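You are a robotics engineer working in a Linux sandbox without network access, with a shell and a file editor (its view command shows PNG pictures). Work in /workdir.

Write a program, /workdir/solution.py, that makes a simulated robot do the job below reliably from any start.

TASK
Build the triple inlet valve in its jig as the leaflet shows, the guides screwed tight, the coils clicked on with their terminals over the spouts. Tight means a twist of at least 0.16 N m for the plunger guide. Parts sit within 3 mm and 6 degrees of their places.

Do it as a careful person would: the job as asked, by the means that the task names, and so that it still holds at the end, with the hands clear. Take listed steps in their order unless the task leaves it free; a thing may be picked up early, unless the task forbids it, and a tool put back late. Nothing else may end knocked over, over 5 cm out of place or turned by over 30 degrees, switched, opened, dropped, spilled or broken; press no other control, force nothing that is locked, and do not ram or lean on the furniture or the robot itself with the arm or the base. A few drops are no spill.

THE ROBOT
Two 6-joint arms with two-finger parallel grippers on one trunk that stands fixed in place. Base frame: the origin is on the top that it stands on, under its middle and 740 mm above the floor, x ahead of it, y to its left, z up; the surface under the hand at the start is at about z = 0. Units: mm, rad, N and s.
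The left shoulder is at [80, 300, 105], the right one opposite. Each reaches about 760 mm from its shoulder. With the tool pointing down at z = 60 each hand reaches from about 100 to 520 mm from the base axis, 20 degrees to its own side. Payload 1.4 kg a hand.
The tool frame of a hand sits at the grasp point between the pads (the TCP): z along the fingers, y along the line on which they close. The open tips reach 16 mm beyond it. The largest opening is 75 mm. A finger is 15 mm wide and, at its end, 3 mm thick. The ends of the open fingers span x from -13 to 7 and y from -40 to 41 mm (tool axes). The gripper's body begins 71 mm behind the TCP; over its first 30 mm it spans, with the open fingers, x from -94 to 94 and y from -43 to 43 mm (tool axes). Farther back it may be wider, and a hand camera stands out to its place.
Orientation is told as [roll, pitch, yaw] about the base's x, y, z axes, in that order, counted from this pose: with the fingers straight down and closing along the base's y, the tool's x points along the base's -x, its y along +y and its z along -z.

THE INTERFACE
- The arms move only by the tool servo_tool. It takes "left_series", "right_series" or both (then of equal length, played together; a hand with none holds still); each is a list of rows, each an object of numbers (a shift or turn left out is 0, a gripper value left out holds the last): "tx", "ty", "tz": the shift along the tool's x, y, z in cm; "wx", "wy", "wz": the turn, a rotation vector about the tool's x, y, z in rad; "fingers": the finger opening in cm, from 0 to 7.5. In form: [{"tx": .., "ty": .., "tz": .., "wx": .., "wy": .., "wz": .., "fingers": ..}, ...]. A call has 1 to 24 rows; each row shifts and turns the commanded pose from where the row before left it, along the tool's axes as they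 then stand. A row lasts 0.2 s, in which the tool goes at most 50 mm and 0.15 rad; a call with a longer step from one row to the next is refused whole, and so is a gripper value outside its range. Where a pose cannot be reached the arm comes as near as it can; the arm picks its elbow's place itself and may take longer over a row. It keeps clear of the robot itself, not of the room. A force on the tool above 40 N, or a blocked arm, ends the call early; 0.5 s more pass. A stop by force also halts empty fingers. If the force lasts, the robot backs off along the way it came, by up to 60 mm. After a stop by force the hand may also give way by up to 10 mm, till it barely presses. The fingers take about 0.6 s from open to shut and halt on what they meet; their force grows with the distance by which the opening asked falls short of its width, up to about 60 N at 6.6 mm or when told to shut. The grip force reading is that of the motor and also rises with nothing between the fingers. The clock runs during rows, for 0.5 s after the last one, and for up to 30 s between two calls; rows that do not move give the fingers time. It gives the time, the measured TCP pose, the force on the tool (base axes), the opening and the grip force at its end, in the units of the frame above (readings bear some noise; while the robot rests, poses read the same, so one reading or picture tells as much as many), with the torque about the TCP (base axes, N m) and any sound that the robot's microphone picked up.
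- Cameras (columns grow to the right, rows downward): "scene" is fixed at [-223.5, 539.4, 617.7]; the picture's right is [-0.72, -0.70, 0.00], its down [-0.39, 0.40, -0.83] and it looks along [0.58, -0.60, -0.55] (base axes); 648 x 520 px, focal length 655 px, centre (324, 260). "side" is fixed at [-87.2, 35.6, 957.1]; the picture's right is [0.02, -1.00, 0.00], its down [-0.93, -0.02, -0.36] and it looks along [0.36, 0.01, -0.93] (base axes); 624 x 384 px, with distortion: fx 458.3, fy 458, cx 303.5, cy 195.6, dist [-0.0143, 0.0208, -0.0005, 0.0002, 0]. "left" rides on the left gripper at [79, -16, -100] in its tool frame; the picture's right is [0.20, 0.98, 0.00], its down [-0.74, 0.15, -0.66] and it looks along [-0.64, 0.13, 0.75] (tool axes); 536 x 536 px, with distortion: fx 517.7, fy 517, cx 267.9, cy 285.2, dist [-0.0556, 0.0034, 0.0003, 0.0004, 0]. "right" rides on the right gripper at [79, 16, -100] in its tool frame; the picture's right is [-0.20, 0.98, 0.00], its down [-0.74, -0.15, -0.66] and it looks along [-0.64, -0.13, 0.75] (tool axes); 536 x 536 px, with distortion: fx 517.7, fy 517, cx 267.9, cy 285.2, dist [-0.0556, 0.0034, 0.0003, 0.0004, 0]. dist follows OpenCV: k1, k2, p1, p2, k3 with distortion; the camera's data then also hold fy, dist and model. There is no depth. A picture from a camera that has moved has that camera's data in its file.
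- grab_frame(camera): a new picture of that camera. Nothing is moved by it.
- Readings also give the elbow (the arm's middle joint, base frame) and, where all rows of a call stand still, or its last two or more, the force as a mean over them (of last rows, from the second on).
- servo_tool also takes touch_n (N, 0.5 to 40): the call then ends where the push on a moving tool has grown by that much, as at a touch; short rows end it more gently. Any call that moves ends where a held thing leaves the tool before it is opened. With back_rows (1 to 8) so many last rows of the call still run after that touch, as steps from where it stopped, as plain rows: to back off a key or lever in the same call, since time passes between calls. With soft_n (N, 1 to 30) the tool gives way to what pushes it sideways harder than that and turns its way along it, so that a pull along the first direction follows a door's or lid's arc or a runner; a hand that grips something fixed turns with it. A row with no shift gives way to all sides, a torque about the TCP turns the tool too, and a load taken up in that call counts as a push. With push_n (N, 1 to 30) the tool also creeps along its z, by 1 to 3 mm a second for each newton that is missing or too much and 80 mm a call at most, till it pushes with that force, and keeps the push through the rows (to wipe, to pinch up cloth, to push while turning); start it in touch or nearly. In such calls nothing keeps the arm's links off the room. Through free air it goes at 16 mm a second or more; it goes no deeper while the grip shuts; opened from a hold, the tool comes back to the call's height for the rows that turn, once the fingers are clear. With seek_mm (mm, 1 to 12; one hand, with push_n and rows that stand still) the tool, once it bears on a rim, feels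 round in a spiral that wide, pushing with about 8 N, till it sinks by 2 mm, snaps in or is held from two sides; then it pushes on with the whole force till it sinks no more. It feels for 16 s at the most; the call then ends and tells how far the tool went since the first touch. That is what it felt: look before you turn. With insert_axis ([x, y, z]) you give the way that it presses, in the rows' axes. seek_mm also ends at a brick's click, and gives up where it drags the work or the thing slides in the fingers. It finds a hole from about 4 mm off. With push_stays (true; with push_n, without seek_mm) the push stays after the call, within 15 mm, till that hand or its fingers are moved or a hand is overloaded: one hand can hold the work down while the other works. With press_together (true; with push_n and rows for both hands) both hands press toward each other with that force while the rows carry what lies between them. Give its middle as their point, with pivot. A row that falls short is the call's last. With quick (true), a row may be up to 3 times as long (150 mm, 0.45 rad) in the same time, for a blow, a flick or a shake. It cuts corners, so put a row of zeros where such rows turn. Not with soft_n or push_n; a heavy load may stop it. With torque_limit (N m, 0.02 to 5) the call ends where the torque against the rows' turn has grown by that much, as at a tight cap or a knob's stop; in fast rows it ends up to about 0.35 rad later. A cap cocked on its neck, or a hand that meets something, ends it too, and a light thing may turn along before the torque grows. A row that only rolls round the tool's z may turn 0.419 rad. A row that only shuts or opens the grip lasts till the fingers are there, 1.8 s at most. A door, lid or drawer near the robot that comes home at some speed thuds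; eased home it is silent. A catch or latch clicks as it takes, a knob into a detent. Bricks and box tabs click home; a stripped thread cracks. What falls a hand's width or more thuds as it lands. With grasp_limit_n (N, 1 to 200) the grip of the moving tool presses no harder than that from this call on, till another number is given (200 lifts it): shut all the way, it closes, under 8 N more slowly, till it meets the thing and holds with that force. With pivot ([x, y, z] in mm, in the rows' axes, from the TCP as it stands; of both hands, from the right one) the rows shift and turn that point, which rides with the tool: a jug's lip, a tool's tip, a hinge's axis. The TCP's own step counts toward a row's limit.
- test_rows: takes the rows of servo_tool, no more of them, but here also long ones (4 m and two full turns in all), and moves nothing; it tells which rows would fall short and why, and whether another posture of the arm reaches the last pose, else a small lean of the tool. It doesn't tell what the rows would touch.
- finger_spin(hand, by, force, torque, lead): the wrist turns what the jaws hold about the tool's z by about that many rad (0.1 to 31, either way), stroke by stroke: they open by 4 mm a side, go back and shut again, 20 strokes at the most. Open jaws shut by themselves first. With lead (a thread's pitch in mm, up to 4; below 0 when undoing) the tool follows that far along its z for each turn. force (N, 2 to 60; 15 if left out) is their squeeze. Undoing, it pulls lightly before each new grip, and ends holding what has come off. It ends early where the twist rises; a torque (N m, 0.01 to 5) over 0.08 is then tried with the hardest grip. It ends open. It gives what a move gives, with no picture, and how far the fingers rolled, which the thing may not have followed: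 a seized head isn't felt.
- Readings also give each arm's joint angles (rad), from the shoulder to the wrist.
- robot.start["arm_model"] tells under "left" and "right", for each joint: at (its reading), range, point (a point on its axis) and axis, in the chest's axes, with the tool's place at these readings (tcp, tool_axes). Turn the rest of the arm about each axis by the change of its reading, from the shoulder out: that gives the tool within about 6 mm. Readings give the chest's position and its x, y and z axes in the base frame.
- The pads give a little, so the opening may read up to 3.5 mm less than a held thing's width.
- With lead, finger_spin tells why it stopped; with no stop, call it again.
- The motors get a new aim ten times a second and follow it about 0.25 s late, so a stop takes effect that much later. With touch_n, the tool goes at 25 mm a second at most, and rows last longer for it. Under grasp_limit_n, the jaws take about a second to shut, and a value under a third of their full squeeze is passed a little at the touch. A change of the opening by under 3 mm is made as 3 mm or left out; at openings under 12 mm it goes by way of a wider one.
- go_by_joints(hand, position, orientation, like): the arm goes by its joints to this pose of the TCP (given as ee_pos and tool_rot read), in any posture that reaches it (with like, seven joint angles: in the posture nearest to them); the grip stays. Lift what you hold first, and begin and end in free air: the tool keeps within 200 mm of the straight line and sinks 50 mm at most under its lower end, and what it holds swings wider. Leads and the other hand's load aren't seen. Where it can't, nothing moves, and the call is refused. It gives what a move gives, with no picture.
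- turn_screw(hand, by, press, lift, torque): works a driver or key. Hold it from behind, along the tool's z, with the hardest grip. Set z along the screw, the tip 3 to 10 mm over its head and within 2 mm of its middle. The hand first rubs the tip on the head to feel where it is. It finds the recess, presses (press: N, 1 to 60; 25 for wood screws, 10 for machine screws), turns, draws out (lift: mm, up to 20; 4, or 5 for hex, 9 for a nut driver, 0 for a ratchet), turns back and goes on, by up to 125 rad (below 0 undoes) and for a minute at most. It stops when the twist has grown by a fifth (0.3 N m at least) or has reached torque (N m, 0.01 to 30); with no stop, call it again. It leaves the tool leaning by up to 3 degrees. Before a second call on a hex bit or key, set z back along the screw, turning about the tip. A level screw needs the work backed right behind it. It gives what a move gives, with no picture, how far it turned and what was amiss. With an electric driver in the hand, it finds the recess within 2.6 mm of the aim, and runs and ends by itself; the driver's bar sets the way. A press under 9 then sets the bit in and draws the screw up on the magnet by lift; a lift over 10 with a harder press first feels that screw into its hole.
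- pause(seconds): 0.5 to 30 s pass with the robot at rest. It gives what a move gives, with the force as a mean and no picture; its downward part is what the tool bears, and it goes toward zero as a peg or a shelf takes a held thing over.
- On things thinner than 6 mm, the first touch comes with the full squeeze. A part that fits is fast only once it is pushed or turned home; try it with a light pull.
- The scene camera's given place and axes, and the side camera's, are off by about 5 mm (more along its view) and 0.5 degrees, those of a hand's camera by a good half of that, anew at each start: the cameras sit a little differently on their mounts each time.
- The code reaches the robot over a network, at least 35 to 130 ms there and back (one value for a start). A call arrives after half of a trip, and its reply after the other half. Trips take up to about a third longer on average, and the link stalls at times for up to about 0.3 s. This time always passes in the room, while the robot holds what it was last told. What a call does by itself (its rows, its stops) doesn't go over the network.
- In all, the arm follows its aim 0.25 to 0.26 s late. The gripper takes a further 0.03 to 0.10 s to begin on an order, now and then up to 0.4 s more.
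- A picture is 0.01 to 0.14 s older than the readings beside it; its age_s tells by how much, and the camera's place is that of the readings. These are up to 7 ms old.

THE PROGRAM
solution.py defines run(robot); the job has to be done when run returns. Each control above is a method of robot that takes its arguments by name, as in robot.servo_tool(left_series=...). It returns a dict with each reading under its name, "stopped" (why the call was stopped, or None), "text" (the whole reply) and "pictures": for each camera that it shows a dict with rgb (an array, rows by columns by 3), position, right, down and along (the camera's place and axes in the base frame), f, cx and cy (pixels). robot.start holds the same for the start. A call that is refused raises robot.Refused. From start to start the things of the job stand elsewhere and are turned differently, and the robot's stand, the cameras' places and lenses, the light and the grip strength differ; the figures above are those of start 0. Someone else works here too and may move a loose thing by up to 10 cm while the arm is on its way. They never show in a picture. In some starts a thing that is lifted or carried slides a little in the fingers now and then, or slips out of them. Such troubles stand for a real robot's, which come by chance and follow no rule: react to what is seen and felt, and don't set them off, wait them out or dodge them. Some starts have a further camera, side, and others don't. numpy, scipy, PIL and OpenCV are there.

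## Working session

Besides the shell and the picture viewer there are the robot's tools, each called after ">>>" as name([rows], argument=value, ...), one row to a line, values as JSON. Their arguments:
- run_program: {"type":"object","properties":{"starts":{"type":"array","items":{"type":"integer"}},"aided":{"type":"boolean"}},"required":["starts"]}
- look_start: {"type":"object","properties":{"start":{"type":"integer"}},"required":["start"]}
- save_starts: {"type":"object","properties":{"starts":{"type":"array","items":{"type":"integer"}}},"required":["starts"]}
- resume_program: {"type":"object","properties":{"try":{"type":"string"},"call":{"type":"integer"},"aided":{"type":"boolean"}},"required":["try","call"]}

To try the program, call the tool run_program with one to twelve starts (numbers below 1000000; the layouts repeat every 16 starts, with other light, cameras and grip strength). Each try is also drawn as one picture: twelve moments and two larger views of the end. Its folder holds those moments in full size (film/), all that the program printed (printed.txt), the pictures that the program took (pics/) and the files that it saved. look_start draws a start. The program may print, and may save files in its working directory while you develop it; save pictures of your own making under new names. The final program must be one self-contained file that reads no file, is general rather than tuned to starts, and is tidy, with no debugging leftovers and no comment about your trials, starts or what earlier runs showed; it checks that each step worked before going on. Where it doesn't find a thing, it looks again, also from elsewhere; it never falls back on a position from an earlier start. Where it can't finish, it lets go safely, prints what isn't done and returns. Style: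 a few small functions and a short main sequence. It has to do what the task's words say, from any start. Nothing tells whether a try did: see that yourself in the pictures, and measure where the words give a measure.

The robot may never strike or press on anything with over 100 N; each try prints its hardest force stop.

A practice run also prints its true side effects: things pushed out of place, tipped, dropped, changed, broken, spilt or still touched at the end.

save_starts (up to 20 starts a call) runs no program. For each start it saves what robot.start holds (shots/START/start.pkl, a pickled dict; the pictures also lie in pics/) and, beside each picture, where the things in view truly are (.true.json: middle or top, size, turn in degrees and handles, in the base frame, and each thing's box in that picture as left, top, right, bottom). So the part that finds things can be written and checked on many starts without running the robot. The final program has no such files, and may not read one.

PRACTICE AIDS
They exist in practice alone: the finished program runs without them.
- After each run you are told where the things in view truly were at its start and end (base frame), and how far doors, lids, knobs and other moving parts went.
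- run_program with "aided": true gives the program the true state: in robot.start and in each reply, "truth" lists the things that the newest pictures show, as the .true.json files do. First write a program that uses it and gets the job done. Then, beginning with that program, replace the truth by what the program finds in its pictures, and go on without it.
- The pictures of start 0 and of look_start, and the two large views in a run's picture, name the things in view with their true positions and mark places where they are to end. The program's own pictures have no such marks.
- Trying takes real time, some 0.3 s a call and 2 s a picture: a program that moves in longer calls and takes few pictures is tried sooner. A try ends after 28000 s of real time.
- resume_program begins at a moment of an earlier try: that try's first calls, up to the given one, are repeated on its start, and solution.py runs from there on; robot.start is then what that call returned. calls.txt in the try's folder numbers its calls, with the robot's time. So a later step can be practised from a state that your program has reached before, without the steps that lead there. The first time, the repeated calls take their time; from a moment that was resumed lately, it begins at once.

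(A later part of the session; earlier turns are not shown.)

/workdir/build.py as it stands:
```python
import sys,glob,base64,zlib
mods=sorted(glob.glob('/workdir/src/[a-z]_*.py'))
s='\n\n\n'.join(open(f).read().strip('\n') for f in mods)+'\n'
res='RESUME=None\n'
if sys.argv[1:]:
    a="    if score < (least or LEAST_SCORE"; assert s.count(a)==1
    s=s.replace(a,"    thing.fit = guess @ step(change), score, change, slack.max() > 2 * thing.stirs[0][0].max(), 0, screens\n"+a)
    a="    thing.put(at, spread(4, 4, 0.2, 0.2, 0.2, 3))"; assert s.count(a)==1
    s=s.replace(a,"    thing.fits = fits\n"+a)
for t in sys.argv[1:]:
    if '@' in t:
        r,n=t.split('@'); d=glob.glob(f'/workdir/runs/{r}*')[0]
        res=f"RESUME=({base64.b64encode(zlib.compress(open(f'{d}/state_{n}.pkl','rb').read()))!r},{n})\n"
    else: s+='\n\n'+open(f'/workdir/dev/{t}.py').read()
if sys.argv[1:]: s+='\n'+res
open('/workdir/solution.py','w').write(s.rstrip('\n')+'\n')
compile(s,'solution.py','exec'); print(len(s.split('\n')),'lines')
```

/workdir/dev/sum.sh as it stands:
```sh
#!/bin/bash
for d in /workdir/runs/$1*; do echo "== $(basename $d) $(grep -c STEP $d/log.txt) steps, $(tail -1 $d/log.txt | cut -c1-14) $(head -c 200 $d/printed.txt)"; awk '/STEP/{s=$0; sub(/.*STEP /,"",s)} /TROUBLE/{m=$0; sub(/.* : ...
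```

```bash
cd /workdir && cp -r src /tmp/src_ctx12a; for d in runs/055_*; do echo == $d; grep -E "HOLD|TROUBLE in pick|>>" $d/log.txt | cut -c1-150; done; grep -E "fingers|glide|see dia" runs/055_start552/log.txt | tail -16 | cut -c1-140
```

```text
== runs/055_start424
[ 103   264s]      HOLD left aside 17 lean 42 xdir 15 read [  7. 210.  30.] [ -3. 212.  24.]
== runs/055_start440
[ 121   287s]      HOLD left aside 0.0 lean 30 xdir 0 read [  3. 227.  32.] [ -3. 231.  27.]
[ 133   304s]   !! TROUBLE in pick : there is no free way for the arm
[ 134   307s]      HOLD right aside 0.0 lean 40 xdir -105 read [ -0. 232.  44.] [  2. 223.  27.]
[ 152   321s]   !! TROUBLE in pick : there is no free way for the arm
[ 153   324s]      HOLD left aside 17 lean 42 xdir 15 read [  5. 209.  29.] [ -2. 212.  24.]
== runs/055_start504
[ 121   305s]      HOLD right aside 0.0 lean 40 xdir -105 read [ -4. 231.  45.] [  0. 220.  27.]
[ 140   313s]   !! TROUBLE in pick : there is no free way for the arm
[ 141   316s]      HOLD left aside 17 lean 42 xdir 15 read [  6. 209.  30.] [ -3. 210.  24.]
== runs/055_start536
[ 106   235s]      HOLD right aside 0.0 lean 40 xdir -105 read [ -1. 230.  45.] [  1. 222.  27.]
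[ 125   257s]   !! TROUBLE in pick : there is no free way for the arm
[ 126   259s]      HOLD right aside 0.0 lean 40 xdir -105 read [ -2. 230.  45.] [  1. 222.  27.]
[ 145   279s]   !! TROUBLE in pick : there is no free way for the arm
[ 146   283s]      HOLD left aside 17 lean 42 xdir 15 read [  6. 209.  29.] [ -2. 211.  24.]
== runs/055_start552
[ 133   291s]      HOLD right aside 0.0 lean 40 xdir -105 read [ -2. 230.  44.] [  5. 221.  27.]
[ 150   314s]   !! TROUBLE in pick : there is no free way for the arm
[ 151   317s]      HOLD right aside 0.0 lean 40 xdir -105 read [ -4. 230.  44.] [  5. 221.  27.]
[ 161   331s]       >> servo_tool {} None right hand out of reach, approached as far as the arm can: row 3 (row 3: the arm would meet the robot's body
[ 162   332s]   !! TROUBLE in pick : the hand could not go where it should
[ 165   337s]      HOLD left aside 17 lean 42 xdir 15 read [  6. 208.  29.] [  2. 210.  24.]
== runs/055_start568
[ 107   247s]      HOLD left aside 17 lean 42 xdir 15 read [  5. 209.  30.] [ -2. 212.  24.]
== runs/055_start600
[ 125   298s]      HOLD right aside 0.0 lean 40 xdir -105 read [  0. 230.  42.] [ -1. 222.  27.]
[ 134   316s]   !! TROUBLE in pick : there is no free way for the arm
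[ 135   321s]      HOLD left aside 0.0 lean 10 xdir 0 read [  9. 228.  31.] [ -1. 230.  27.]
[ 151   331s]   !! TROUBLE in pick : there is no free way for the arm
[ 152   334s]      HOLD left aside 0.0 lean 20 xdir 0 read [  7. 227.  32.] [ -3. 230.  27.]
[ 173   347s]   !! TROUBLE in pick : there is no free way for the arm
[ 174   350s]      HOLD left aside 17 lean 42 xdir 15 read [  6. 209.  30.] [ -4. 211.  24.]
== runs/055_start632
[ 104   252s]      HOLD left aside 17 lean 42 xdir 15 read [  4. 208.  29.] [ -6. 214.  24.]
[ 166   339s]      fingers 75 -> 74.9 0.1 crept [1.39 0.95 0.84]
[ 179   361s]      see diaphragm ok s=0.73  (-1.8 -1.0 0.6 -0.1 0.2 0.0)
[ 181   363s]      glide [  2. 210.  38.] err (2.0 0.6 0.3 0.0 -0.2 -0.2) F [1.0, 1.2, 0.6]
[ 182   364s]      see diaphragm ok s=0.72  (-0.7 0.2 0.2 -0.1 0.1 0.0)
[ 188   367s]      glide [  2. 210.  24.] err (1.4 -0.0 0.6 0.0 -0.2 -0.1) F [-0.8, 1.4, 1.2]
[ 189   369s]      see diaphragm ok s=0.77  (-0.3 -0.1 -0.1 -0.1 0.1 -0.0)
[ 192   374s]      fingers 18 -> 17.8 0.0 crept [0.11 0.08 0.02]
[ 193   376s]      fingers 0 -> 7.0 7.4 crept [ 0.3  -0.07  0.1 ]
[ 195   379s]     glide [ -8. 208.  34.] err (1.4 -0.5 -2.4 0.0 0.0 0.2) F [1.7, -0.3, -0.9]
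[ 197   382s]     glide [ -6. 207.  60.] err (2.2 1.5 -0.4 0.3 -0.4 0.1) F [0.0, -1.1, -1.7]
[ 198   383s]     see diaphragm* ok s=0.75  (1.0 0.4 -0.1 0.5 -0.8 -0.2)
[ 207   414s]    see diaphragm* ok s=0.72  (0.1 -0.0 -0.5 -0.0 0.1 -0.1)
[ 209   418s]    glide [257. 408.  31.] err (0.4 0.6 1.1 0.3 -0.1 0.1) F [1.1, -0.6, 1.5]
[ 211   421s]    glide [257. 408.  22.] err (1.2 -0.2 1.2 -0.4 -0.4 0.1) F [0.7, 0.6, 3.1]
[ 212   422s]     fingers 21 -> 21.3 0.0 crept [0.11 0.23 0.21]
[ 214   425s]     glide [259. 408.  53.] err (0.5 -0.3 -0.1 -0.3 0.2 -0.0) F [0.2, 0.7, -2.1]
```

```bash
cd /workdir && python3 build.py x_log x_full
```

```text
2101 lines
```

>>> run_program(starts=[650,651,652,653,654,655,656,657,658,659,664,680])

```text
start 650: the program ran to its end; ended at 1659 s after 841 calls; force stops 0; side effects: none; picture: runs/056_start650/film.png
truly, at the start (base frame, mm): valve body middle [175.0, 102.0, 17.0], turned -165.0 degrees; diaphragm middle [176.0, -20.0, 10.0], turned 155.0 degrees; plunger middle [275.0, -265.0, 20.0], turned -90.0 degrees; diaphragm middle [227.0, 203.0, 10.0], turned -49.0 degrees; plunger middle [315.0, -265.0, 20.0], turned -90.0 degrees; diaphragm middle [365.0, 42.0, 10.0], turned 91.0 degrees; plunger middle [355.0, -265.0, 20.0], turned -90.0 degrees; plunger guide middle [441.0, -12.0, 14.0], turned 8.0 degrees; coil middle [397.0, -195.0, 12.0], turned 155.0 degrees; plunger guide middle [242.0, -143.0, 17.0], turned -48.0 degrees; coil middle [394.0, -361.0, 12.0], turned -23.0 degrees; plunger guide middle [177.0, -356.0, 14.0], turned 25.0 degrees; coil middle [251.0, -493.0, 12.0], turned -70.0 degrees; leaflet middle [661.0, -29.0, 133.0], turned -87.0 degrees
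truly, at the end (base frame, mm): valve body middle [303.0, -101.0, 25.0], turned -90.0 degrees; diaphragm middle [305.0, -46.0, 44.0], turned 120.0 degrees; diaphragm middle [305.0, -155.0, 44.0], turned 144.0 degrees; diaphragm middle [305.0, -100.0, 44.0], turned 64.0 degrees; plunger guide middle [305.0, -101.0, 60.0], turned -178.0 degrees; coil middle [298.0, -46.0, 71.0], turned -90.0 degrees; plunger guide middle [305.0, -46.0, 60.0], turned 161.0 degrees; coil middle [298.0, -101.0, 71.0], turned -91.0 degrees; plunger guide middle [305.0, -156.0, 60.0], turned -125.0 degrees; coil middle [298.0, -156.0, 71.0], turned -91.0 degrees

start 651: the program ran to its end; ended at 2544 s after 1381 calls; force stops 2, the hardest at 42 N; side effects: none; picture: runs/056_start651/film.png
truly, at the start (base frame, mm): valve body middle [213.0, 186.0, 17.0], turned 142.0 degrees; diaphragm middle [249.0, 53.0, 10.0], turned 89.0 degrees; plunger middle [275.0, -265.0, 20.0], turned -90.0 degrees; diaphragm middle [192.0, 37.0, 10.0], turned -105.0 degrees; plunger middle [315.0, -265.0, 20.0], turned -90.0 degrees; diaphragm middle [374.0, 88.0, 10.0], turned 124.0 degrees; plunger middle [355.0, -265.0, 20.0], turned -90.0 degrees; plunger guide middle [253.0, -459.0, 14.0], turned 14.0 degrees; coil middle [424.0, -542.0, 12.0], turned 26.0 degrees; plunger guide middle [389.0, -58.0, 14.0], turned -171.0 degrees; coil middle [503.0, -325.0, 12.0], turned -110.0 degrees; plunger guide middle [449.0, -175.0, 14.0], turned -96.0 degrees; coil middle [342.0, -383.0, 12.0], turned -3.0 degrees; leaflet middle [642.0, 5.0, 133.0], turned -86.0 degrees
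truly, at the end (base frame, mm): valve body middle [327.0, 252.0, 17.0], turned -104.0 degrees; diaphragm middle [343.0, 305.0, 36.0], turned 66.0 degrees; diaphragm middle [315.0, 198.0, 36.0], turned -127.0 degrees; diaphragm middle [329.0, 251.0, 36.0], turned 30.0 degrees; plunger guide middle [315.0, 198.0, 52.0], turned 16.0 degrees; coil middle [322.0, 253.0, 63.0], turned -104.0 degrees; plunger guide middle [329.0, 252.0, 52.0], turned -97.0 degrees; coil middle [264.0, 369.0, 12.0], turned -150.0 degrees; plunger guide middle [342.0, 305.0, 52.0], turned 129.0 degrees; coil middle [308.0, 200.0, 63.0], turned -105.0 degrees
Stopped, as a part under the coil is gone. Not done: click on the left coil

start 652: the program ran to its end; ended at 2154 s after 1086 calls; force stops 0; side effects: none; picture: runs/056_start652/film.png
truly, at the start (base frame, mm): valve body middle [389.0, 187.0, 17.0], turned 88.0 degrees; diaphragm middle [185.0, -125.0, 10.0], turned -138.0 degrees; plunger middle [275.0, -265.0, 20.0], turned -90.0 degrees; diaphragm middle [417.0, 49.0, 10.0], turned 75.0 degrees; plunger middle [315.0, -265.0, 20.0], turned -90.0 degrees; plunger middle [355.0, -265.0, 20.0], turned -90.0 degrees; plunger guide middle [268.0, -537.0, 14.0], turned 114.0 degrees; coil middle [436.0, -383.0, 12.0], turned 27.0 degrees; plunger guide middle [406.0, -171.0, 14.0], turned 161.0 degrees; coil middle [308.0, -485.0, 12.0], turned -75.0 degrees; plunger guide middle [189.0, -251.0, 14.0], turned -91.0 degrees; coil middle [120.0, -465.0, 12.0], turned -116.0 degrees; leaflet middle [626.0, -30.0, 133.0], turned -100.0 degrees
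truly, at the end (base frame, mm): valve body middle [303.0, -99.0, 25.0], turned -91.0 degrees; diaphragm middle [305.0, -99.0, 44.0], turned -159.0 degrees; plunger guide middle [304.0, -154.0, 60.0], turned -147.0 degrees; coil middle [436.0, -383.0, 12.0], turned 27.0 degrees; plunger guide middle [406.0, -171.0, 14.0], turned 161.0 degrees; coil middle [308.0, -485.0, 12.0], turned -75.0 degrees; plunger guide middle [305.0, -99.0, 60.0], turned 140.0 degrees; coil middle [120.0, -465.0, 12.0], turned -116.0 degrees
Stopped, as the fingers did not close on the plunger. Not done: put in the left plunger; set on the left guide; screw the left guide tight; click on the right coil; click on the middle coil; click on the left coil

start 653: the program ran to its end; ended at 1758 s after 935 calls; force stops 0; side effects: none; picture: runs/056_start653/film.png
truly, at the start (base frame, mm): valve body middle [164.0, -84.0, 17.0], turned 139.0 degrees; diaphragm middle [306.0, 86.0, 10.0], turned -129.0 degrees; diaphragm middle [379.0, 308.0, 10.0], turned -48.0 degrees; diaphragm middle [459.0, -143.0, 10.0], turned 169.0 degrees; plunger guide middle [575.0, -315.0, 14.0], turned -26.0 degrees; coil middle [458.0, -309.0, 12.0], turned 98.0 degrees; plunger guide middle [381.0, -69.0, 14.0], turned 156.0 degrees; coil middle [279.0, -284.0, 12.0], turned -90.0 degrees; plunger guide middle [307.0, -435.0, 14.0], turned 156.0 degrees; coil middle [453.0, -189.0, 12.0], turned -91.0 degrees; leaflet middle [618.0, -20.0, 133.0], turned -94.0 degrees
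truly, at the end (base frame, mm): valve body middle [304.0, -49.0, 25.0], turned -90.0 degrees; diaphragm middle [305.0, -104.0, 44.0], turned 157.0 degrees; diaphragm middle [305.0, 6.0, 44.0], turned -93.0 degrees; diaphragm middle [305.0, -49.0, 44.0], turned 137.0 degrees; plunger guide middle [305.0, 6.0, 60.0], turned 53.0 degrees; coil middle [299.0, -49.0, 71.0], turned -90.0 degrees; plunger guide middle [305.0, -49.0, 60.0], turned -53.0 degrees; coil middle [299.0, -104.0, 71.0], turned -90.0 degrees; plunger guide middle [305.0, -104.0, 60.0], turned 134.0 degrees; coil middle [299.0, 6.0, 71.0], turned -90.0 degrees

start 654: the program ran to its end; ended at 1799 s after 920 calls; force stops 0; side effects: none; picture: runs/056_start654/film.png
truly, at the start (base frame, mm): valve body middle [188.0, 391.0, 17.0], turned 11.0 degrees; diaphragm middle [375.0, 394.0, 10.0], turned -174.0 degrees; plunger middle [275.0, 35.0, 20.0], turned -90.0 degrees; diaphragm middle [222.0, 554.0, 10.0], turned 121.0 degrees; plunger middle [315.0, 35.0, 20.0], turned -90.0 degrees; diaphragm middle [316.0, 553.0, 10.0], turned 73.0 degrees; plunger middle [355.0, 35.0, 20.0], turned -90.0 degrees; plunger guide middle [81.0, 95.0, 14.0], turned 116.0 degrees; coil middle [200.0, 124.0, 12.0], turned -126.0 degrees; plunger guide middle [178.0, -16.0, 14.0], turned 154.0 degrees; coil middle [456.0, -55.0, 12.0], turned -175.0 degrees; plunger guide middle [98.0, -29.0, 14.0], turned -41.0 degrees; coil middle [320.0, -142.0, 12.0], turned 77.0 degrees; leaflet middle [554.0, 214.0, 133.0], turned -91.0 degrees
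truly, at the end (base frame, mm): valve body middle [304.0, 201.0, 25.0], turned -90.0 degrees; diaphragm middle [305.0, 146.0, 44.0], turned 133.0 degrees; diaphragm middle [305.0, 201.0, 44.0], turned 51.0 degrees; diaphragm middle [305.0, 255.0, 44.0], turned 8.0 degrees; plunger guide middle [305.0, 201.0, 60.0], turned 133.0 degrees; coil middle [299.0, 256.0, 71.0], turned -90.0 degrees; plunger guide middle [305.0, 146.0, 60.0], turned 6.0 degrees; coil middle [298.0, 146.0, 71.0], turned -90.0 degrees; plunger guide middle [306.0, 256.0, 60.0], turned -168.0 degrees; coil middle [299.0, 201.0, 71.0], turned -91.0 degrees; leaflet middle [554.0, 214.0, 133.0], turned -91.0 degrees

start 655: the program ran to its end; ended at 1767 s after 951 calls; force stops 0; side effects: none; picture: runs/056_start655/film.png
truly, at the start (base frame, mm): valve body middle [345.0, 313.0, 17.0], turned -78.0 degrees; diaphragm middle [455.0, 171.0, 10.0], turned 167.0 degrees; plunger middle [275.0, -165.0, 20.0], turned -90.0 degrees; diaphragm middle [512.0, 310.0, 10.0], turned 180.0 degrees; diaphragm middle [444.0, -29.0, 10.0], turned -174.0 degrees; plunger middle [355.0, -165.0, 20.0], turned -90.0 degrees; plunger guide middle [508.0, -277.0, 14.0], turned 140.0 degrees; coil middle [484.0, -112.0, 12.0], turned -170.0 degrees; plunger guide middle [361.0, -303.0, 14.0], turned -36.0 degrees; coil middle [242.0, -392.0, 12.0], turned 17.0 degrees; plunger guide middle [452.0, 92.0, 14.0], turned -62.0 degrees; coil middle [203.0, -254.0, 12.0], turned -65.0 degrees; leaflet middle [629.0, 52.0, 133.0], turned -91.0 degrees
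truly, at the end (base frame, mm): valve body middle [304.0, 1.0, 25.0], turned -90.0 degrees; diaphragm middle [305.0, 1.0, 44.0], turned 121.0 degrees; plunger middle [304.0, 55.0, 59.0], turned -54.0 degrees; diaphragm middle [305.0, 56.0, 44.0], turned 92.0 degrees; diaphragm middle [306.0, -54.0, 44.0], turned -159.0 degrees; plunger middle [305.0, 1.0, 59.0], turned -67.0 degrees; plunger guide middle [305.0, 56.0, 60.0], turned 160.0 degrees; coil middle [298.0, 56.0, 71.0], turned -89.0 degrees; plunger guide middle [305.0, 1.0, 60.0], turned -175.0 degrees; coil middle [298.0, -54.0, 71.0], turned -90.0 degrees; plunger guide middle [305.0, -54.0, 60.0], turned 7.0 degrees; coil middle [298.0, 1.0, 71.0], turned -89.0 degrees

start 656: the program ran to its end; ended at 1667 s after 910 calls; force stops 0; side effects: none; picture: runs/056_start656/film.png
truly, at the start (base frame, mm): valve body middle [411.0, 148.0, 17.0], turned 88.0 degrees; diaphragm middle [306.0, 261.0, 10.0], turned 57.0 degrees; plunger middle [225.0, -215.0, 20.0], turned -90.0 degrees; diaphragm middle [341.0, 316.0, 10.0], turned 179.0 degrees; plunger middle [265.0, -215.0, 20.0], turned -90.0 degrees; diaphragm middle [85.0, -32.0, 10.0], turned 27.0 degrees; plunger middle [305.0, -215.0, 20.0], turned -90.0 degrees; plunger guide middle [2.0, -111.0, 14.0], turned 14.0 degrees; coil middle [375.0, -294.0, 12.0], turned 89.0 degrees; plunger guide middle [343.0, 16.0, 14.0], turned -43.0 degrees; coil middle [105.0, -134.0, 12.0], turned -143.0 degrees; plunger guide middle [148.0, -72.0, 14.0], turned -95.0 degrees; coil middle [253.0, -328.0, 12.0], turned 144.0 degrees; leaflet middle [601.0, -79.0, 133.0], turned -91.0 degrees
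truly, at the end (base frame, mm): valve body middle [253.0, -50.0, 25.0], turned -90.0 degrees; diaphragm middle [254.0, 5.0, 44.0], turned 39.0 degrees; diaphragm middle [255.0, -51.0, 44.0], turned 114.0 degrees; diaphragm middle [254.0, -105.0, 44.0], turned -7.0 degrees; plunger guide middle [254.0, -50.0, 60.0], turned 54.0 degrees; coil middle [248.0, 5.0, 71.0], turned -90.0 degrees; plunger guide middle [254.0, 5.0, 60.0], turned -167.0 degrees; coil middle [248.0, -105.0, 71.0], turned -90.0 degrees; plunger guide middle [254.0, -105.0, 60.0], turned -52.0 degrees; coil middle [248.0, -50.0, 71.0], turned -90.0 degrees

start 657: the program ran to its end; ended at 2456 s after 1243 calls; force stops 0; side effects: none; picture: runs/056_start657/film.png
truly, at the start (base frame, mm): valve body middle [213.0, 341.0, 17.0], turned 176.0 degrees; diaphragm middle [160.0, 54.0, 10.0], turned 157.0 degrees; plunger middle [225.0, -115.0, 20.0], turned -90.0 degrees; diaphragm middle [161.0, 191.0, 10.0], turned 148.0 degrees; plunger middle [265.0, -115.0, 20.0], turned -90.0 degrees; diaphragm middle [346.0, 209.0, 10.0], turned 108.0 degrees; plunger middle [305.0, -115.0, 20.0], turned -90.0 degrees; plunger guide middle [253.0, -305.0, 14.0], turned 159.0 degrees; coil middle [424.0, -236.0, 12.0], turned 140.0 degrees; plunger guide middle [358.0, -185.0, 14.0], turned -86.0 degrees; coil middle [380.0, -74.0, 12.0], turned -40.0 degrees; plunger guide middle [409.0, 20.0, 14.0], turned 10.0 degrees; coil middle [58.0, -123.0, 12.0], turned 149.0 degrees; leaflet middle [569.0, 158.0, 133.0], turned -82.0 degrees
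truly, at the end (base frame, mm): valve body middle [201.0, -426.0, 17.0], turned 165.0 degrees; diaphragm middle [254.0, -441.0, 36.0], turned 63.0 degrees; diaphragm middle [147.0, -414.0, 36.0], turned 28.0 degrees; diaphragm middle [201.0, -427.0, 36.0], turned -25.0 degrees; plunger guide middle [148.0, -413.0, 52.0], turned 67.0 degrees; coil middle [424.0, -236.0, 12.0], turned 140.0 degrees; plunger guide middle [254.0, -441.0, 58.0], turned 38.0 degrees; coil middle [380.0, -74.0, 12.0], turned -40.0 degrees; plunger guide middle [201.0, -427.0, 52.0], turned -161.0 degrees; coil middle [58.0, -123.0, 12.0], turned 149.0 degrees
Stopped, as a diaphragm is nowhere to be seen. Not done: put in the left diaphragm; put in the left plunger; set on the left guide; screw the left guide tight; click on the right coil; click on the middle coil; click on the left coil

start 658: the program ran to its end; ended at 1600 s after 833 calls; force stops 0; side effects: none; picture: runs/056_start658/film.png
truly, at the start (base frame, mm): valve body middle [423.0, 353.0, 17.0], turned -105.0 degrees; diaphragm middle [283.0, 233.0, 10.0], turned 108.0 degrees; plunger middle [225.0, -115.0, 20.0], turned -90.0 degrees; diaphragm middle [403.0, 176.0, 10.0], turned 159.0 degrees; plunger middle [265.0, -115.0, 20.0], turned -90.0 degrees; diaphragm middle [96.0, 35.0, 10.0], turned -30.0 degrees; plunger middle [305.0, -115.0, 20.0], turned -90.0 degrees; plunger guide middle [376.0, -94.0, 14.0], turned 155.0 degrees; coil middle [148.0, -60.0, 12.0], turned -132.0 degrees; plunger guide middle [182.0, 97.0, 14.0], turned 102.0 degrees; coil middle [36.0, -130.0, 12.0], turned -119.0 degrees; plunger guide middle [348.0, -340.0, 14.0], turned 142.0 degrees; coil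 middle [456.0, -48.0, 12.0], turned -155.0 degrees; leaflet middle [619.0, 65.0, 133.0], turned -91.0 degrees
truly, at the end (base frame, mm): valve body middle [253.0, 51.0, 25.0], turned -90.0 degrees; diaphragm middle [255.0, 51.0, 44.0], turned 93.0 degrees; diaphragm middle [255.0, 106.0, 44.0], turned 132.0 degrees; diaphragm middle [254.0, -4.0, 44.0], turned -54.0 degrees; plunger guide middle [255.0, 51.0, 60.0], turned 23.0 degrees; coil middle [248.0, 51.0, 71.0], turned -91.0 degrees; plunger guide middle [255.0, 106.0, 60.0], turned -112.0 degrees; coil middle [248.0, -4.0, 71.0], turned -90.0 degrees; plunger guide middle [255.0, -4.0, 60.0], turned -83.0 degrees; coil middle [248.0, 106.0, 71.0], turned -91.0 degrees

start 659: the program ran to its end; ended at 1711 s after 952 calls; force stops 0; side effects: none; picture: runs/056_start659/film.png
truly, at the start (base frame, mm): valve body middle [213.0, 322.0, 17.0], turned -136.0 degrees; diaphragm middle [413.0, 40.0, 10.0], turned 57.0 degrees; plunger middle [275.0, -265.0, 20.0], turned -90.0 degrees; diaphragm middle [429.0, -25.0, 10.0], turned 20.0 degrees; plunger middle [315.0, -265.0, 20.0], turned -90.0 degrees; diaphragm middle [344.0, 202.0, 10.0], turned -14.0 degrees; plunger middle [355.0, -265.0, 20.0], turned -90.0 degrees; plunger guide middle [184.0, -193.0, 14.0], turned -146.0 degrees; coil middle [258.0, -346.0, 12.0], turned -125.0 degrees; plunger guide middle [210.0, 14.0, 14.0], turned -159.0 degrees; coil middle [476.0, -351.0, 12.0], turned -16.0 degrees; plunger guide middle [443.0, -500.0, 14.0], turned 111.0 degrees; coil middle [422.0, -102.0, 12.0], turned -100.0 degrees; leaflet middle [623.0, -166.0, 133.0], turned -86.0 degrees
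truly, at the end (base frame, mm): valve body middle [303.0, -100.0, 25.0], turned -91.0 degrees; diaphragm middle [305.0, -46.0, 44.0], turned 23.0 degrees; diaphragm middle [305.0, -100.0, 44.0], turned -58.0 degrees; diaphragm middle [304.0, -155.0, 44.0], turned 130.0 degrees; plunger guide middle [306.0, -45.0, 60.0], turned 19.0 degrees; coil middle [298.0, -100.0, 71.0], turned -91.0 degrees; plunger guide middle [304.0, -155.0, 60.0], turned -70.0 degrees; coil middle [299.0, -45.0, 71.0], turned -91.0 degrees; plunger guide middle [305.0, -100.0, 60.0], turned 154.0 degrees; coil middle [298.0, -155.0, 71.0], turned -91.0 degrees

start 664: the program ran to its end; ended at 2502 s after 1353 calls; force stops 0; side effects: none; picture: runs/056_start664/film.png
truly, at the start (base frame, mm): valve body middle [30.0, 473.0, 17.0], turned 152.0 degrees; diaphragm middle [316.0, 237.0, 10.0], turned 172.0 degrees; plunger middle [175.0, 35.0, 20.0], turned -90.0 degrees; diaphragm middle [5.0, 228.0, 10.0], turned 106.0 degrees; plunger middle [215.0, 35.0, 20.0], turned -90.0 degrees; diaphragm middle [302.0, 300.0, 10.0], turned 43.0 degrees; plunger middle [255.0, 35.0, 20.0], turned -90.0 degrees; plunger guide middle [457.0, -153.0, 14.0], turned -46.0 degrees; coil middle [113.0, -3.0, 12.0], turned -141.0 degrees; plunger guide middle [370.0, -190.0, 14.0], turned -49.0 degrees; coil middle [321.0, -31.0, 12.0], turned -39.0 degrees; plunger guide middle [134.0, -115.0, 14.0], turned -140.0 degrees; coil middle [316.0, 150.0, 12.0], turned 24.0 degrees; leaflet middle [466.0, 283.0, 133.0], turned -91.0 degrees
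truly, at the end (base frame, mm): valve body middle [203.0, 199.0, 25.0], turned -91.0 degrees; diaphragm middle [204.0, 144.0, 44.0], turned -157.0 degrees; diaphragm middle [205.0, 254.0, 44.0], turned 143.0 degrees; diaphragm middle [205.0, 199.0, 44.0], turned -5.0 degrees; plunger middle [205.0, 254.0, 59.0], turned -48.0 degrees; plunger guide middle [205.0, 199.0, 60.0], turned -137.0 degrees; coil middle [113.0, -3.0, 12.0], turned -141.0 degrees; plunger guide middle [204.0, 144.0, 60.0], turned -101.0 degrees; coil middle [321.0, -31.0, 12.0], turned -39.0 degrees; plunger guide middle [134.0, -115.0, 14.0], turned -140.0 degrees; coil middle [316.0, 150.0, 12.0], turned 24.0 degrees; leaflet middle [466.0, 283.0, 133.0], turned -91.0 degrees
Stopped, as a plunger is nowhere to be seen. Not done: put in the left plunger; set on the left guide; screw the left guide tight; click on the right coil; click on the middle coil; click on the left coil

start 680: the program ran to its end; ended at 1728 s after 1052 calls; force stops 0; side effects: none; picture: runs/056_start680/film.png
truly, at the start (base frame, mm): valve body middle [30.0, 473.0, 17.0], turned 152.0 degrees; diaphragm middle [316.0, 237.0, 10.0], turned 172.0 degrees; diaphragm middle [5.0, 228.0, 10.0], turned 106.0 degrees; diaphragm middle [302.0, 300.0, 10.0], turned 43.0 degrees; plunger guide middle [457.0, -153.0, 14.0], turned -46.0 degrees; coil middle [113.0, -3.0, 12.0], turned -141.0 degrees; plunger guide middle [370.0, -190.0, 14.0], turned -49.0 degrees; coil middle [321.0, -31.0, 12.0], turned -39.0 degrees; plunger guide middle [134.0, -115.0, 14.0], turned -140.0 degrees; coil middle [316.0, 150.0, 12.0], turned 24.0 degrees; leaflet middle [466.0, 283.0, 133.0], turned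 -91.0 degrees
truly, at the end (base frame, mm): valve body middle [203.0, 201.0, 25.0], turned -90.0 degrees; diaphragm middle [204.0, 201.0, 44.0], turned -140.0 degrees; diaphragm middle [204.0, 255.0, 44.0], turned 25.0 degrees; diaphragm middle [204.0, 145.0, 44.0], turned 66.0 degrees; plunger guide middle [205.0, 200.0, 60.0], turned -136.0 degrees; coil middle [198.0, 256.0, 71.0], turned -90.0 degrees; plunger guide middle [205.0, 255.0, 60.0], turned -21.0 degrees; coil middle [198.0, 146.0, 71.0], turned -91.0 degrees; plunger guide middle [204.0, 145.0, 60.0], turned -31.0 degrees; coil middle [198.0, 201.0, 71.0], turned -90.0 degrees; leaflet middle [466.0, 283.0, 133.0], turned -91.0 degrees
```

```bash
cd /workdir; dev/sum.sh 056 16 | cut -c1-170
```

```text
== 056_start650 16 steps, [ 841  2465s]  
== 056_start651 16 steps, [1381  3431s]  Stopped, as a part under the coil is gone. Not done: click on the left coil
[ 769  2261s] fit_coil (0.0,) >> servo_tool {} stopped in row 8 (right hand): the held thing left the tool; the commanded pose is now the measured one stopped in row 8 (r
[ 769  2261s] fit_coil (0.0,) :: the arm was stopped on its way
[ 871  2493s] fit_coil (55.0,) :: the coil does not click on
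[ 930  2604s] fit_coil (55.0,) :: the coil does not click on
[1018  2812s] fit_coil (55.0,) :: the coil does not go into its place
[1112  2982s] fit_coil (55.0,) :: the coil does not click on
[1113  2983s] fit_coil (55.0,) >> servo_tool {} stopped in row 1 (left hand): the arm was blocked; the commanded pose is now the measured one stops so far: 1 | stopped in
[1123  3008s] fit_coil (55.0,) >> servo_tool {} stopped in row 14 (left hand): the force on the tool passed its limit at 41 N (the readings are from after the stop); the 
[1123  3008s] fit_coil (55.0,) :: the hand could not go where it should
[1155  3054s] fit_coil (55.0,) :: a part under the coil is gone
[1203  3105s] fit_coil (55.0,) >> servo_tool {} stopped in row 7 (left hand): the held thing left the tool; the commanded pose is now the measured one stops so far: 2, th
[1203  3105s] fit_coil (55.0,) :: the arm was stopped on its way
[1223  3143s] fit_coil (55.0,) :: a part under the coil is gone
[1244  3178s] fit_coil (55.0,) :: the coil is no longer as it was gripped
[1258  3216s] fit_coil (55.0,) :: the hand is held up over the coil
[1291  3275s] fit_coil (55.0,) >> servo_tool {} stopped in row 9 (left hand): the force on the tool passed its limit at 42 N (the readings are from after the stop); the c
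== 056_start652 12 steps, [1086  2587s]  Stopped, as the fingers did not close on the plunger. Not done: put in the left plunger; set on the left guide; screw the left gu
[ 600  1620s] fit_guide (55.0,) :: the plunger does not sit in its place
[ 622  1681s] fit_guide (55.0,) :: the plunger is not where it was
[ 669  1800s] fit_guide (55.0,) :: the plunger is not where it was
[ 683  1834s] fit_guide (55.0,) :: the plunger is not where it was
[ 704  1893s] fit_guide (55.0,) :: the plunger is not where it was
[ 721  1935s] fit_guide (55.0,) :: the plunger is not where it was
[ 752  2010s] fit_guide (55.0,) :: a place on the table cannot be seen
[ 769  2040s] fit_guide (55.0,) :: a place on the table cannot be seen
[ 786  2073s] fit_guide (55.0,) :: a place on the table cannot be seen
[ 802  2111s] fit_guide (55.0,) :: a place on the table cannot be seen
[ 825  2154s] fit_guide (55.0,) :: a place on the table cannot be seen
[ 845  2192s] fit_guide (55.0,) :: a place on the table cannot be seen
[ 855  2215s] fit_guide (55.0,) :: a place on the table cannot be seen
[ 859  2222s] fit_guide (55.0,) :: a place on the table cannot be seen
[ 865  2233s] fit_guide (55.0,) :: a place on the table cannot be seen
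[ 875  2250s] fit_guide (55.0,) :: a place on the table cannot be seen
== 056_start653 16 steps, [ 935  2552s]  
== 056_start654 16 steps, [ 920  2571s]  
== 056_start655 16 steps, [ 951  2549s]  
[ 490  1303s] fit_guide (0.0,) :: the plunger guide is not where it was
== 056_start656 16 steps, [ 910  2384s]  
== 056_start657 12 steps, [1243  2846s]  Stopped, as a diaphragm is nowhere to be seen. Not done: put in the left diaphragm; put in the left plunger; set on the left guid
[ 662  1816s] fit_guide (55.0,) :: a part under the plunger guide is gone
[ 684  1892s] fit_guide (55.0,) :: the plunger does not sit in its place
[ 701  1950s] fit_guide (55.0,) :: the diaphragm does not sit in its place
[ 766  2096s] fit_guide (55.0,) :: a place on the table cannot be seen
[ 798  2164s] fit_guide (55.0,) :: a place on the table cannot be seen
[ 828  2208s] fit_guide (55.0,) :: a place on the table cannot be seen
[ 840  2234s] fit_guide (55.0,) :: a place on the table cannot be seen
[ 848  2246s] fit_guide (55.0,) :: a place on the table cannot be seen
[ 853  2252s] fit_guide (55.0,) :: a place on the table cannot be seen
[ 856  2259s] fit_guide (55.0,) :: a place on the table cannot be seen
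[ 863  2265s] fit_guide (55.0,) :: a place on the table cannot be seen
[ 875  2276s] fit_guide (55.0,) :: a place on the table cannot be seen
[ 881  2285s] fit_guide (55.0,) :: a place on the table cannot be seen
[ 887  2292s] fit_guide (55.0,) :: a place on the table cannot be seen
[ 889  2295s] fit_guide (55.0,) :: a place on the table cannot be seen
[ 896  2306s] fit_guide (55.0,) :: a place on the table cannot be seen
== 056_start658 16 steps, [ 833  2409s]  
[  96   298s] fit_body () :: a place on the table cannot be seen
== 056_start659 16 steps, [ 952  2544s]  
[ 746  2185s] fit_coil (-55.0,) >> servo_tool {} stopped in row 9 (right hand): the held thing left the tool; the commanded pose is now the measured one stopped in row 9 
[ 746  2185s] fit_coil (-55.0,) :: the arm was stopped on its way
[ 791  2287s] fit_coil (0.0,) :: the coil is not where it was
== 056_start664 12 steps, [1352  3005s]  Stopped, as a plunger is nowhere to be seen. Not done: put in the left plunger; set on the left guide; screw the left guide tight
[ 214   576s] fit_diaphragm (0.0,) :: the diaphragm is not where it was
[ 276   682s] fit_diaphragm (55.0,) >> servo_tool {} None left hand out of reach, approached as far as the arm can: row 2 (row 2: the arm would meet the robot's body; sho
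[ 276   682s] fit_diaphragm (55.0,) :: the hand could not go where it should
[ 294   711s] fit_diaphragm (55.0,) :: there is no free way for the arm
[ 316   733s] fit_diaphragm (55.0,) :: there is no free way for the arm
[ 810  2134s] fit_guide (55.0,) :: the plunger does not sit in its place
[ 839  2202s] fit_guide (55.0,) :: a place on the table cannot be seen
[ 865  2257s] fit_guide (55.0,) :: a place on the table cannot be seen
[ 869  2260s] fit_guide (55.0,) :: a place on the table cannot be seen
[ 889  2296s] fit_guide (55.0,) :: a place on the table cannot be seen
[ 901  2310s] fit_guide (55.0,) :: a place on the table cannot be seen
[ 921  2338s] fit_guide (55.0,) :: a place on the table cannot be seen
[ 929  2355s] fit_guide (55.0,) :: a place on the table cannot be seen
[ 932  2361s] fit_guide (55.0,) :: a place on the table cannot be seen
[ 947  2376s] fit_guide (55.0,) :: a place on the table cannot be seen
[ 952  2384s] fit_guide (55.0,) :: a place on the table cannot be seen
== 056_start680 16 steps, [1052  2509s]  
```

```bash
cd /workdir && for s in 664 652; do echo == $s; awk '/STEP fit_guide \(55/{on=1} on' runs/056_start$s/log.txt | grep -v test_rows | head -42 | cut -c1-150; done
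```

```text
== 664
[ 804  2120s] STEP fit_guide (55.0,)
[ 804  2120s] CHECKPOINT fit_guide
[ 804  2120s] find_parts
[ 804  2120s] confirm plunger@[205. 259.  59.]
[ 806  2125s]    see jig ok s=0.77  (0.2 0.5 -0.2 0.1 -0.0 -0.0)
[ 806  2125s]    see valve bod ok s=0.69  (0.1 -0.0 -0.1 0.0 0.0 -0.1)
[ 806  2125s]    see diaphragm ok s=0.64 WIDE (-2.3 -1.3 0.2 -0.0 -0.1 -0.0)
[ 806  2125s]    see plunger NO s=0.31  (-0.0 -0.8 -0.1 0.0 -0.0 -0.0)
[ 808  2129s]    see jig ok s=0.76  (0.0 0.3 -0.3 0.1 0.0 0.1)
[ 808  2129s]    see valve bod ok s=0.67  (0.1 -0.2 -0.3 0.0 -0.1 -0.1)
[ 808  2129s]    see diaphragm ok s=0.70  (-0.8 0.4 2.2 0.0 -0.1 -0.0)
[ 808  2129s]    see plunger NO s=0.28  (0.6 0.3 -0.9 0.0 -0.0 0.0)
[ 810  2134s]    see jig ok s=0.76  (0.5 0.2 -0.1 0.1 -0.1 -0.0)
[ 810  2134s]    see valve bod ok s=0.65  (0.2 0.2 -0.2 0.0 -0.0 -0.0)
[ 810  2134s]    see diaphragm ok s=0.64  (-0.7 -0.0 0.7 0.0 -0.1 -0.0)
[ 810  2134s]    see plunger NO s=0.37  (0.1 -0.8 -0.2 0.0 -0.0 -0.0)
[ 810  2134s]  !! TROUBLE in confirm : the plunger does not sit in its place
[ 810  2134s] free_hands
[ 811  2135s]    fingers 75 -> 74.9 0.1 crept [ 0.01 -0.05 -0.01]
[ 812  2137s]    fingers 75 -> 74.9 0.1 crept [ 1.14 -2.83 -1.98]
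[ 812  2137s] find_parts
[ 812  2137s]  comb_table
[ 812  2137s]   search_at
[ 816  2141s]      see jig ok s=0.68  (-0.3 -0.9 0.6 -0.2 0.0 -0.0)
[ 816  2141s]      see rack ok s=0.74  (0.3 0.0 -0.4 0.0 -0.0 0.0)
[ 816  2141s]      see leaflet out of view
[ 816  2142s]      see plunger NO s=0.14  (-0.3 0.1 0.5 0.1 -0.1 -0.0)
[ 816  2142s]      see plunger NO s=0.08  (-0.2 0.0 0.5 0.0 0.2 0.0)
[ 816  2142s]      see plunger NO s=0.16  (-0.9 0.2 1.7 0.2 0.4 0.0)
[ 816  2142s]      see plunger NO s=0.26  (-11.5 8.7 -0.7 -0.0 -0.0 -0.0)
[ 816  2142s]    identify plunger [172.  38.   5.] False 0.6s ['0.00@1:14', '0.00@1:104', '0.00@1:-91', '0.00@1:-82', '0.00@1:-75', '0.00@1:-66', '0.0
[ 816  2143s]      see plunger NO s=0.09  (0.0 0.4 0.2 0.4 0.3 0.0)
[ 816  2143s]    identify plunger [212.  37.   5.] False 0.5s ['0.00@1:122', '0.00@1:-92', '0.00@1:-64', '0.00@1:-58', '0.00@1:-52', '0.00@1:-105', '0
[ 816  2143s]   search_at
[ 818  2148s]      see jig NO s=0.50  (0.5 -0.7 0.4 -0.1 -0.1 -0.1)
[ 818  2148s]      see rack ok s=0.71  (0.9 0.0 0.1 0.0 -0.1 -0.1)
[ 818  2148s]      see leaflet ok s=0.82  (0.2 -0.4 0.3 -0.0 -0.0 0.0)
[ 818  2148s]      see plunger NO s=0.08  (-0.4 -0.1 0.4 -0.1 -0.2 -0.0)
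[ 818  2148s]      see plunger NO s=0.06  (-0.1 -0.0 0.2 -0.0 0.0 0.0)
[ 818  2148s]      see plunger NO s=0.19  (0.0 -0.0 -0.4 0.1 -0.3 -0.0)
[ 818  2149s]      see plunger NO s=0.28  (0.1 0.0 -0.0 -0.0 0.0 0.0)
[ 818  2149s]    identify plunger [172.  38.   5.] False 0.8s ['0.00@1:93', '0.00@1:34', '0.00@1:-85', '0.00@1:-65', '0.00@1:-145', '0.00@1:-137', '0.
== 652
[ 593  1604s] STEP fit_guide (55.0,)
[ 593  1604s] CHECKPOINT fit_guide
[ 593  1604s] find_parts
[ 593  1604s] confirm plunger@[295. -47.  59.]
[ 596  1610s]    see jig ok s=0.69  (-0.6 -0.5 -0.6 -0.1 0.1 0.1)
[ 596  1610s]    see valve bod ok s=0.66  (0.1 0.1 -0.0 -0.0 -0.0 -0.1)
[ 596  1610s]    see diaphragm ok s=0.64 WIDE (1.8 -0.3 1.0 -0.0 -0.1 0.0)
[ 596  1610s]    see plunger NO s=0.41  (1.1 -0.1 -2.3 -0.1 0.0 0.0)
[ 598  1615s]    see jig ok s=0.79  (-0.4 0.3 -0.2 0.1 0.0 0.1)
[ 598  1615s]    see valve bod ok s=0.57  (-0.0 0.1 0.2 0.0 -0.0 0.1)
[ 598  1615s]    see diaphragm ok s=0.63  (0.5 1.2 2.7 -0.1 0.0 -0.0)
[ 598  1616s]    see plunger NO s=0.26  (0.0 0.2 0.5 0.0 0.0 0.0)
[ 600  1620s]    see jig ok s=0.73  (-0.4 0.8 0.1 0.1 0.0 0.1)
[ 600  1620s]    see valve bod ok s=0.68  (-0.1 0.1 0.1 -0.0 -0.1 -0.0)
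[ 600  1620s]    see diaphragm ok s=0.73  (-0.9 1.5 3.2 -0.1 -0.1 0.0)
[ 600  1620s]    see plunger NO s=0.38  (-0.8 -0.5 -1.0 -0.0 0.0 0.0)
[ 600  1620s]  !! TROUBLE in confirm : the plunger does not sit in its place
[ 600  1620s] free_hands
[ 601  1621s]    fingers 75 -> 74.9 0.1 crept [-1.13  0.16  1.31]
[ 602  1623s]    fingers 75 -> 74.9 0.1 crept [-0.2  -0.08  0.9 ]
[ 602  1623s] find_parts
[ 602  1623s]  comb_table
[ 602  1623s]   search_at
[ 604  1627s]      see jig NO s=0.52  (-0.0 0.2 0.5 0.0 -0.0 0.0)
[ 604  1627s]      see rack NO s=0.48  (0.2 0.3 -0.0 0.1 -0.0 -0.1)
[ 604  1627s]      see leaflet ok s=0.92  (0.2 -0.2 0.1 -0.0 -0.0 -0.0)
[ 604  1627s]      see plunger NO s=0.15  (-0.3 0.5 0.4 -0.1 -0.1 -0.0)
[ 604  1627s]      see plunger NO s=0.10  (-0.2 0.0 0.1 -0.1 -0.0 -0.0)
[ 604  1627s]      see plunger NO s=0.20  (-0.0 0.1 -0.3 -0.0 -0.2 -0.0)
[ 604  1628s]      see plunger NO s=0.32  (-0.0 -0.0 0.2 0.0 0.0 -0.0)
[ 604  1628s]    identify plunger [ 264. -266.    5.] False 0.9s ['0.00@1:166', '0.00@1:159', '0.00@1:-3', '0.00@1:-13', '0.00@1:-11', '0.00@0:-0']
[ 604  1629s]      see plunger NO s=0.16  (-3.1 -2.1 -2.0 1.8 0.4 -0.0)
[ 604  1629s]    identify plunger [ 304. -266.    5.] False 0.8s ['0.00@1:6', '0.00@1:175', '0.00@1:145', '0.00@1:144', '0.00@1:-172', '0.00@1:-105', 
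[ 604  1629s]      see plunger NO s=0.15  (1.1 -0.0 -0.0 -0.3 -0.3 -0.0)
[ 604  1629s]    identify plunger [ 344. -267.    5.] False 0.5s ['0.00@1:89', '0.00@1:34', '0.00@1:-90', '0.00@1:-40', '0.00@1:-148', '0.00@1:-145', 
[ 604  1629s]   search_at
[ 606  1635s]      see jig ok s=0.76  (-0.5 -0.5 0.2 -0.1 0.0 0.0)
[ 606  1635s]      see rack ok s=0.78  (0.3 -0.3 -0.4 -0.0 -0.0 0.0)
[ 606  1635s]      see leaflet out of view
[ 606  1635s]      see plunger NO s=0.16  (-0.1 0.2 0.5 0.1 0.0 0.0)
[ 606  1635s]      see plunger NO s=0.11  (-0.3 0.1 0.4 0.0 -0.1 -0.0)
[ 606  1636s]      see plunger NO s=0.20  (-4.1 7.0 -0.1 -0.0 0.0 -0.0)
```

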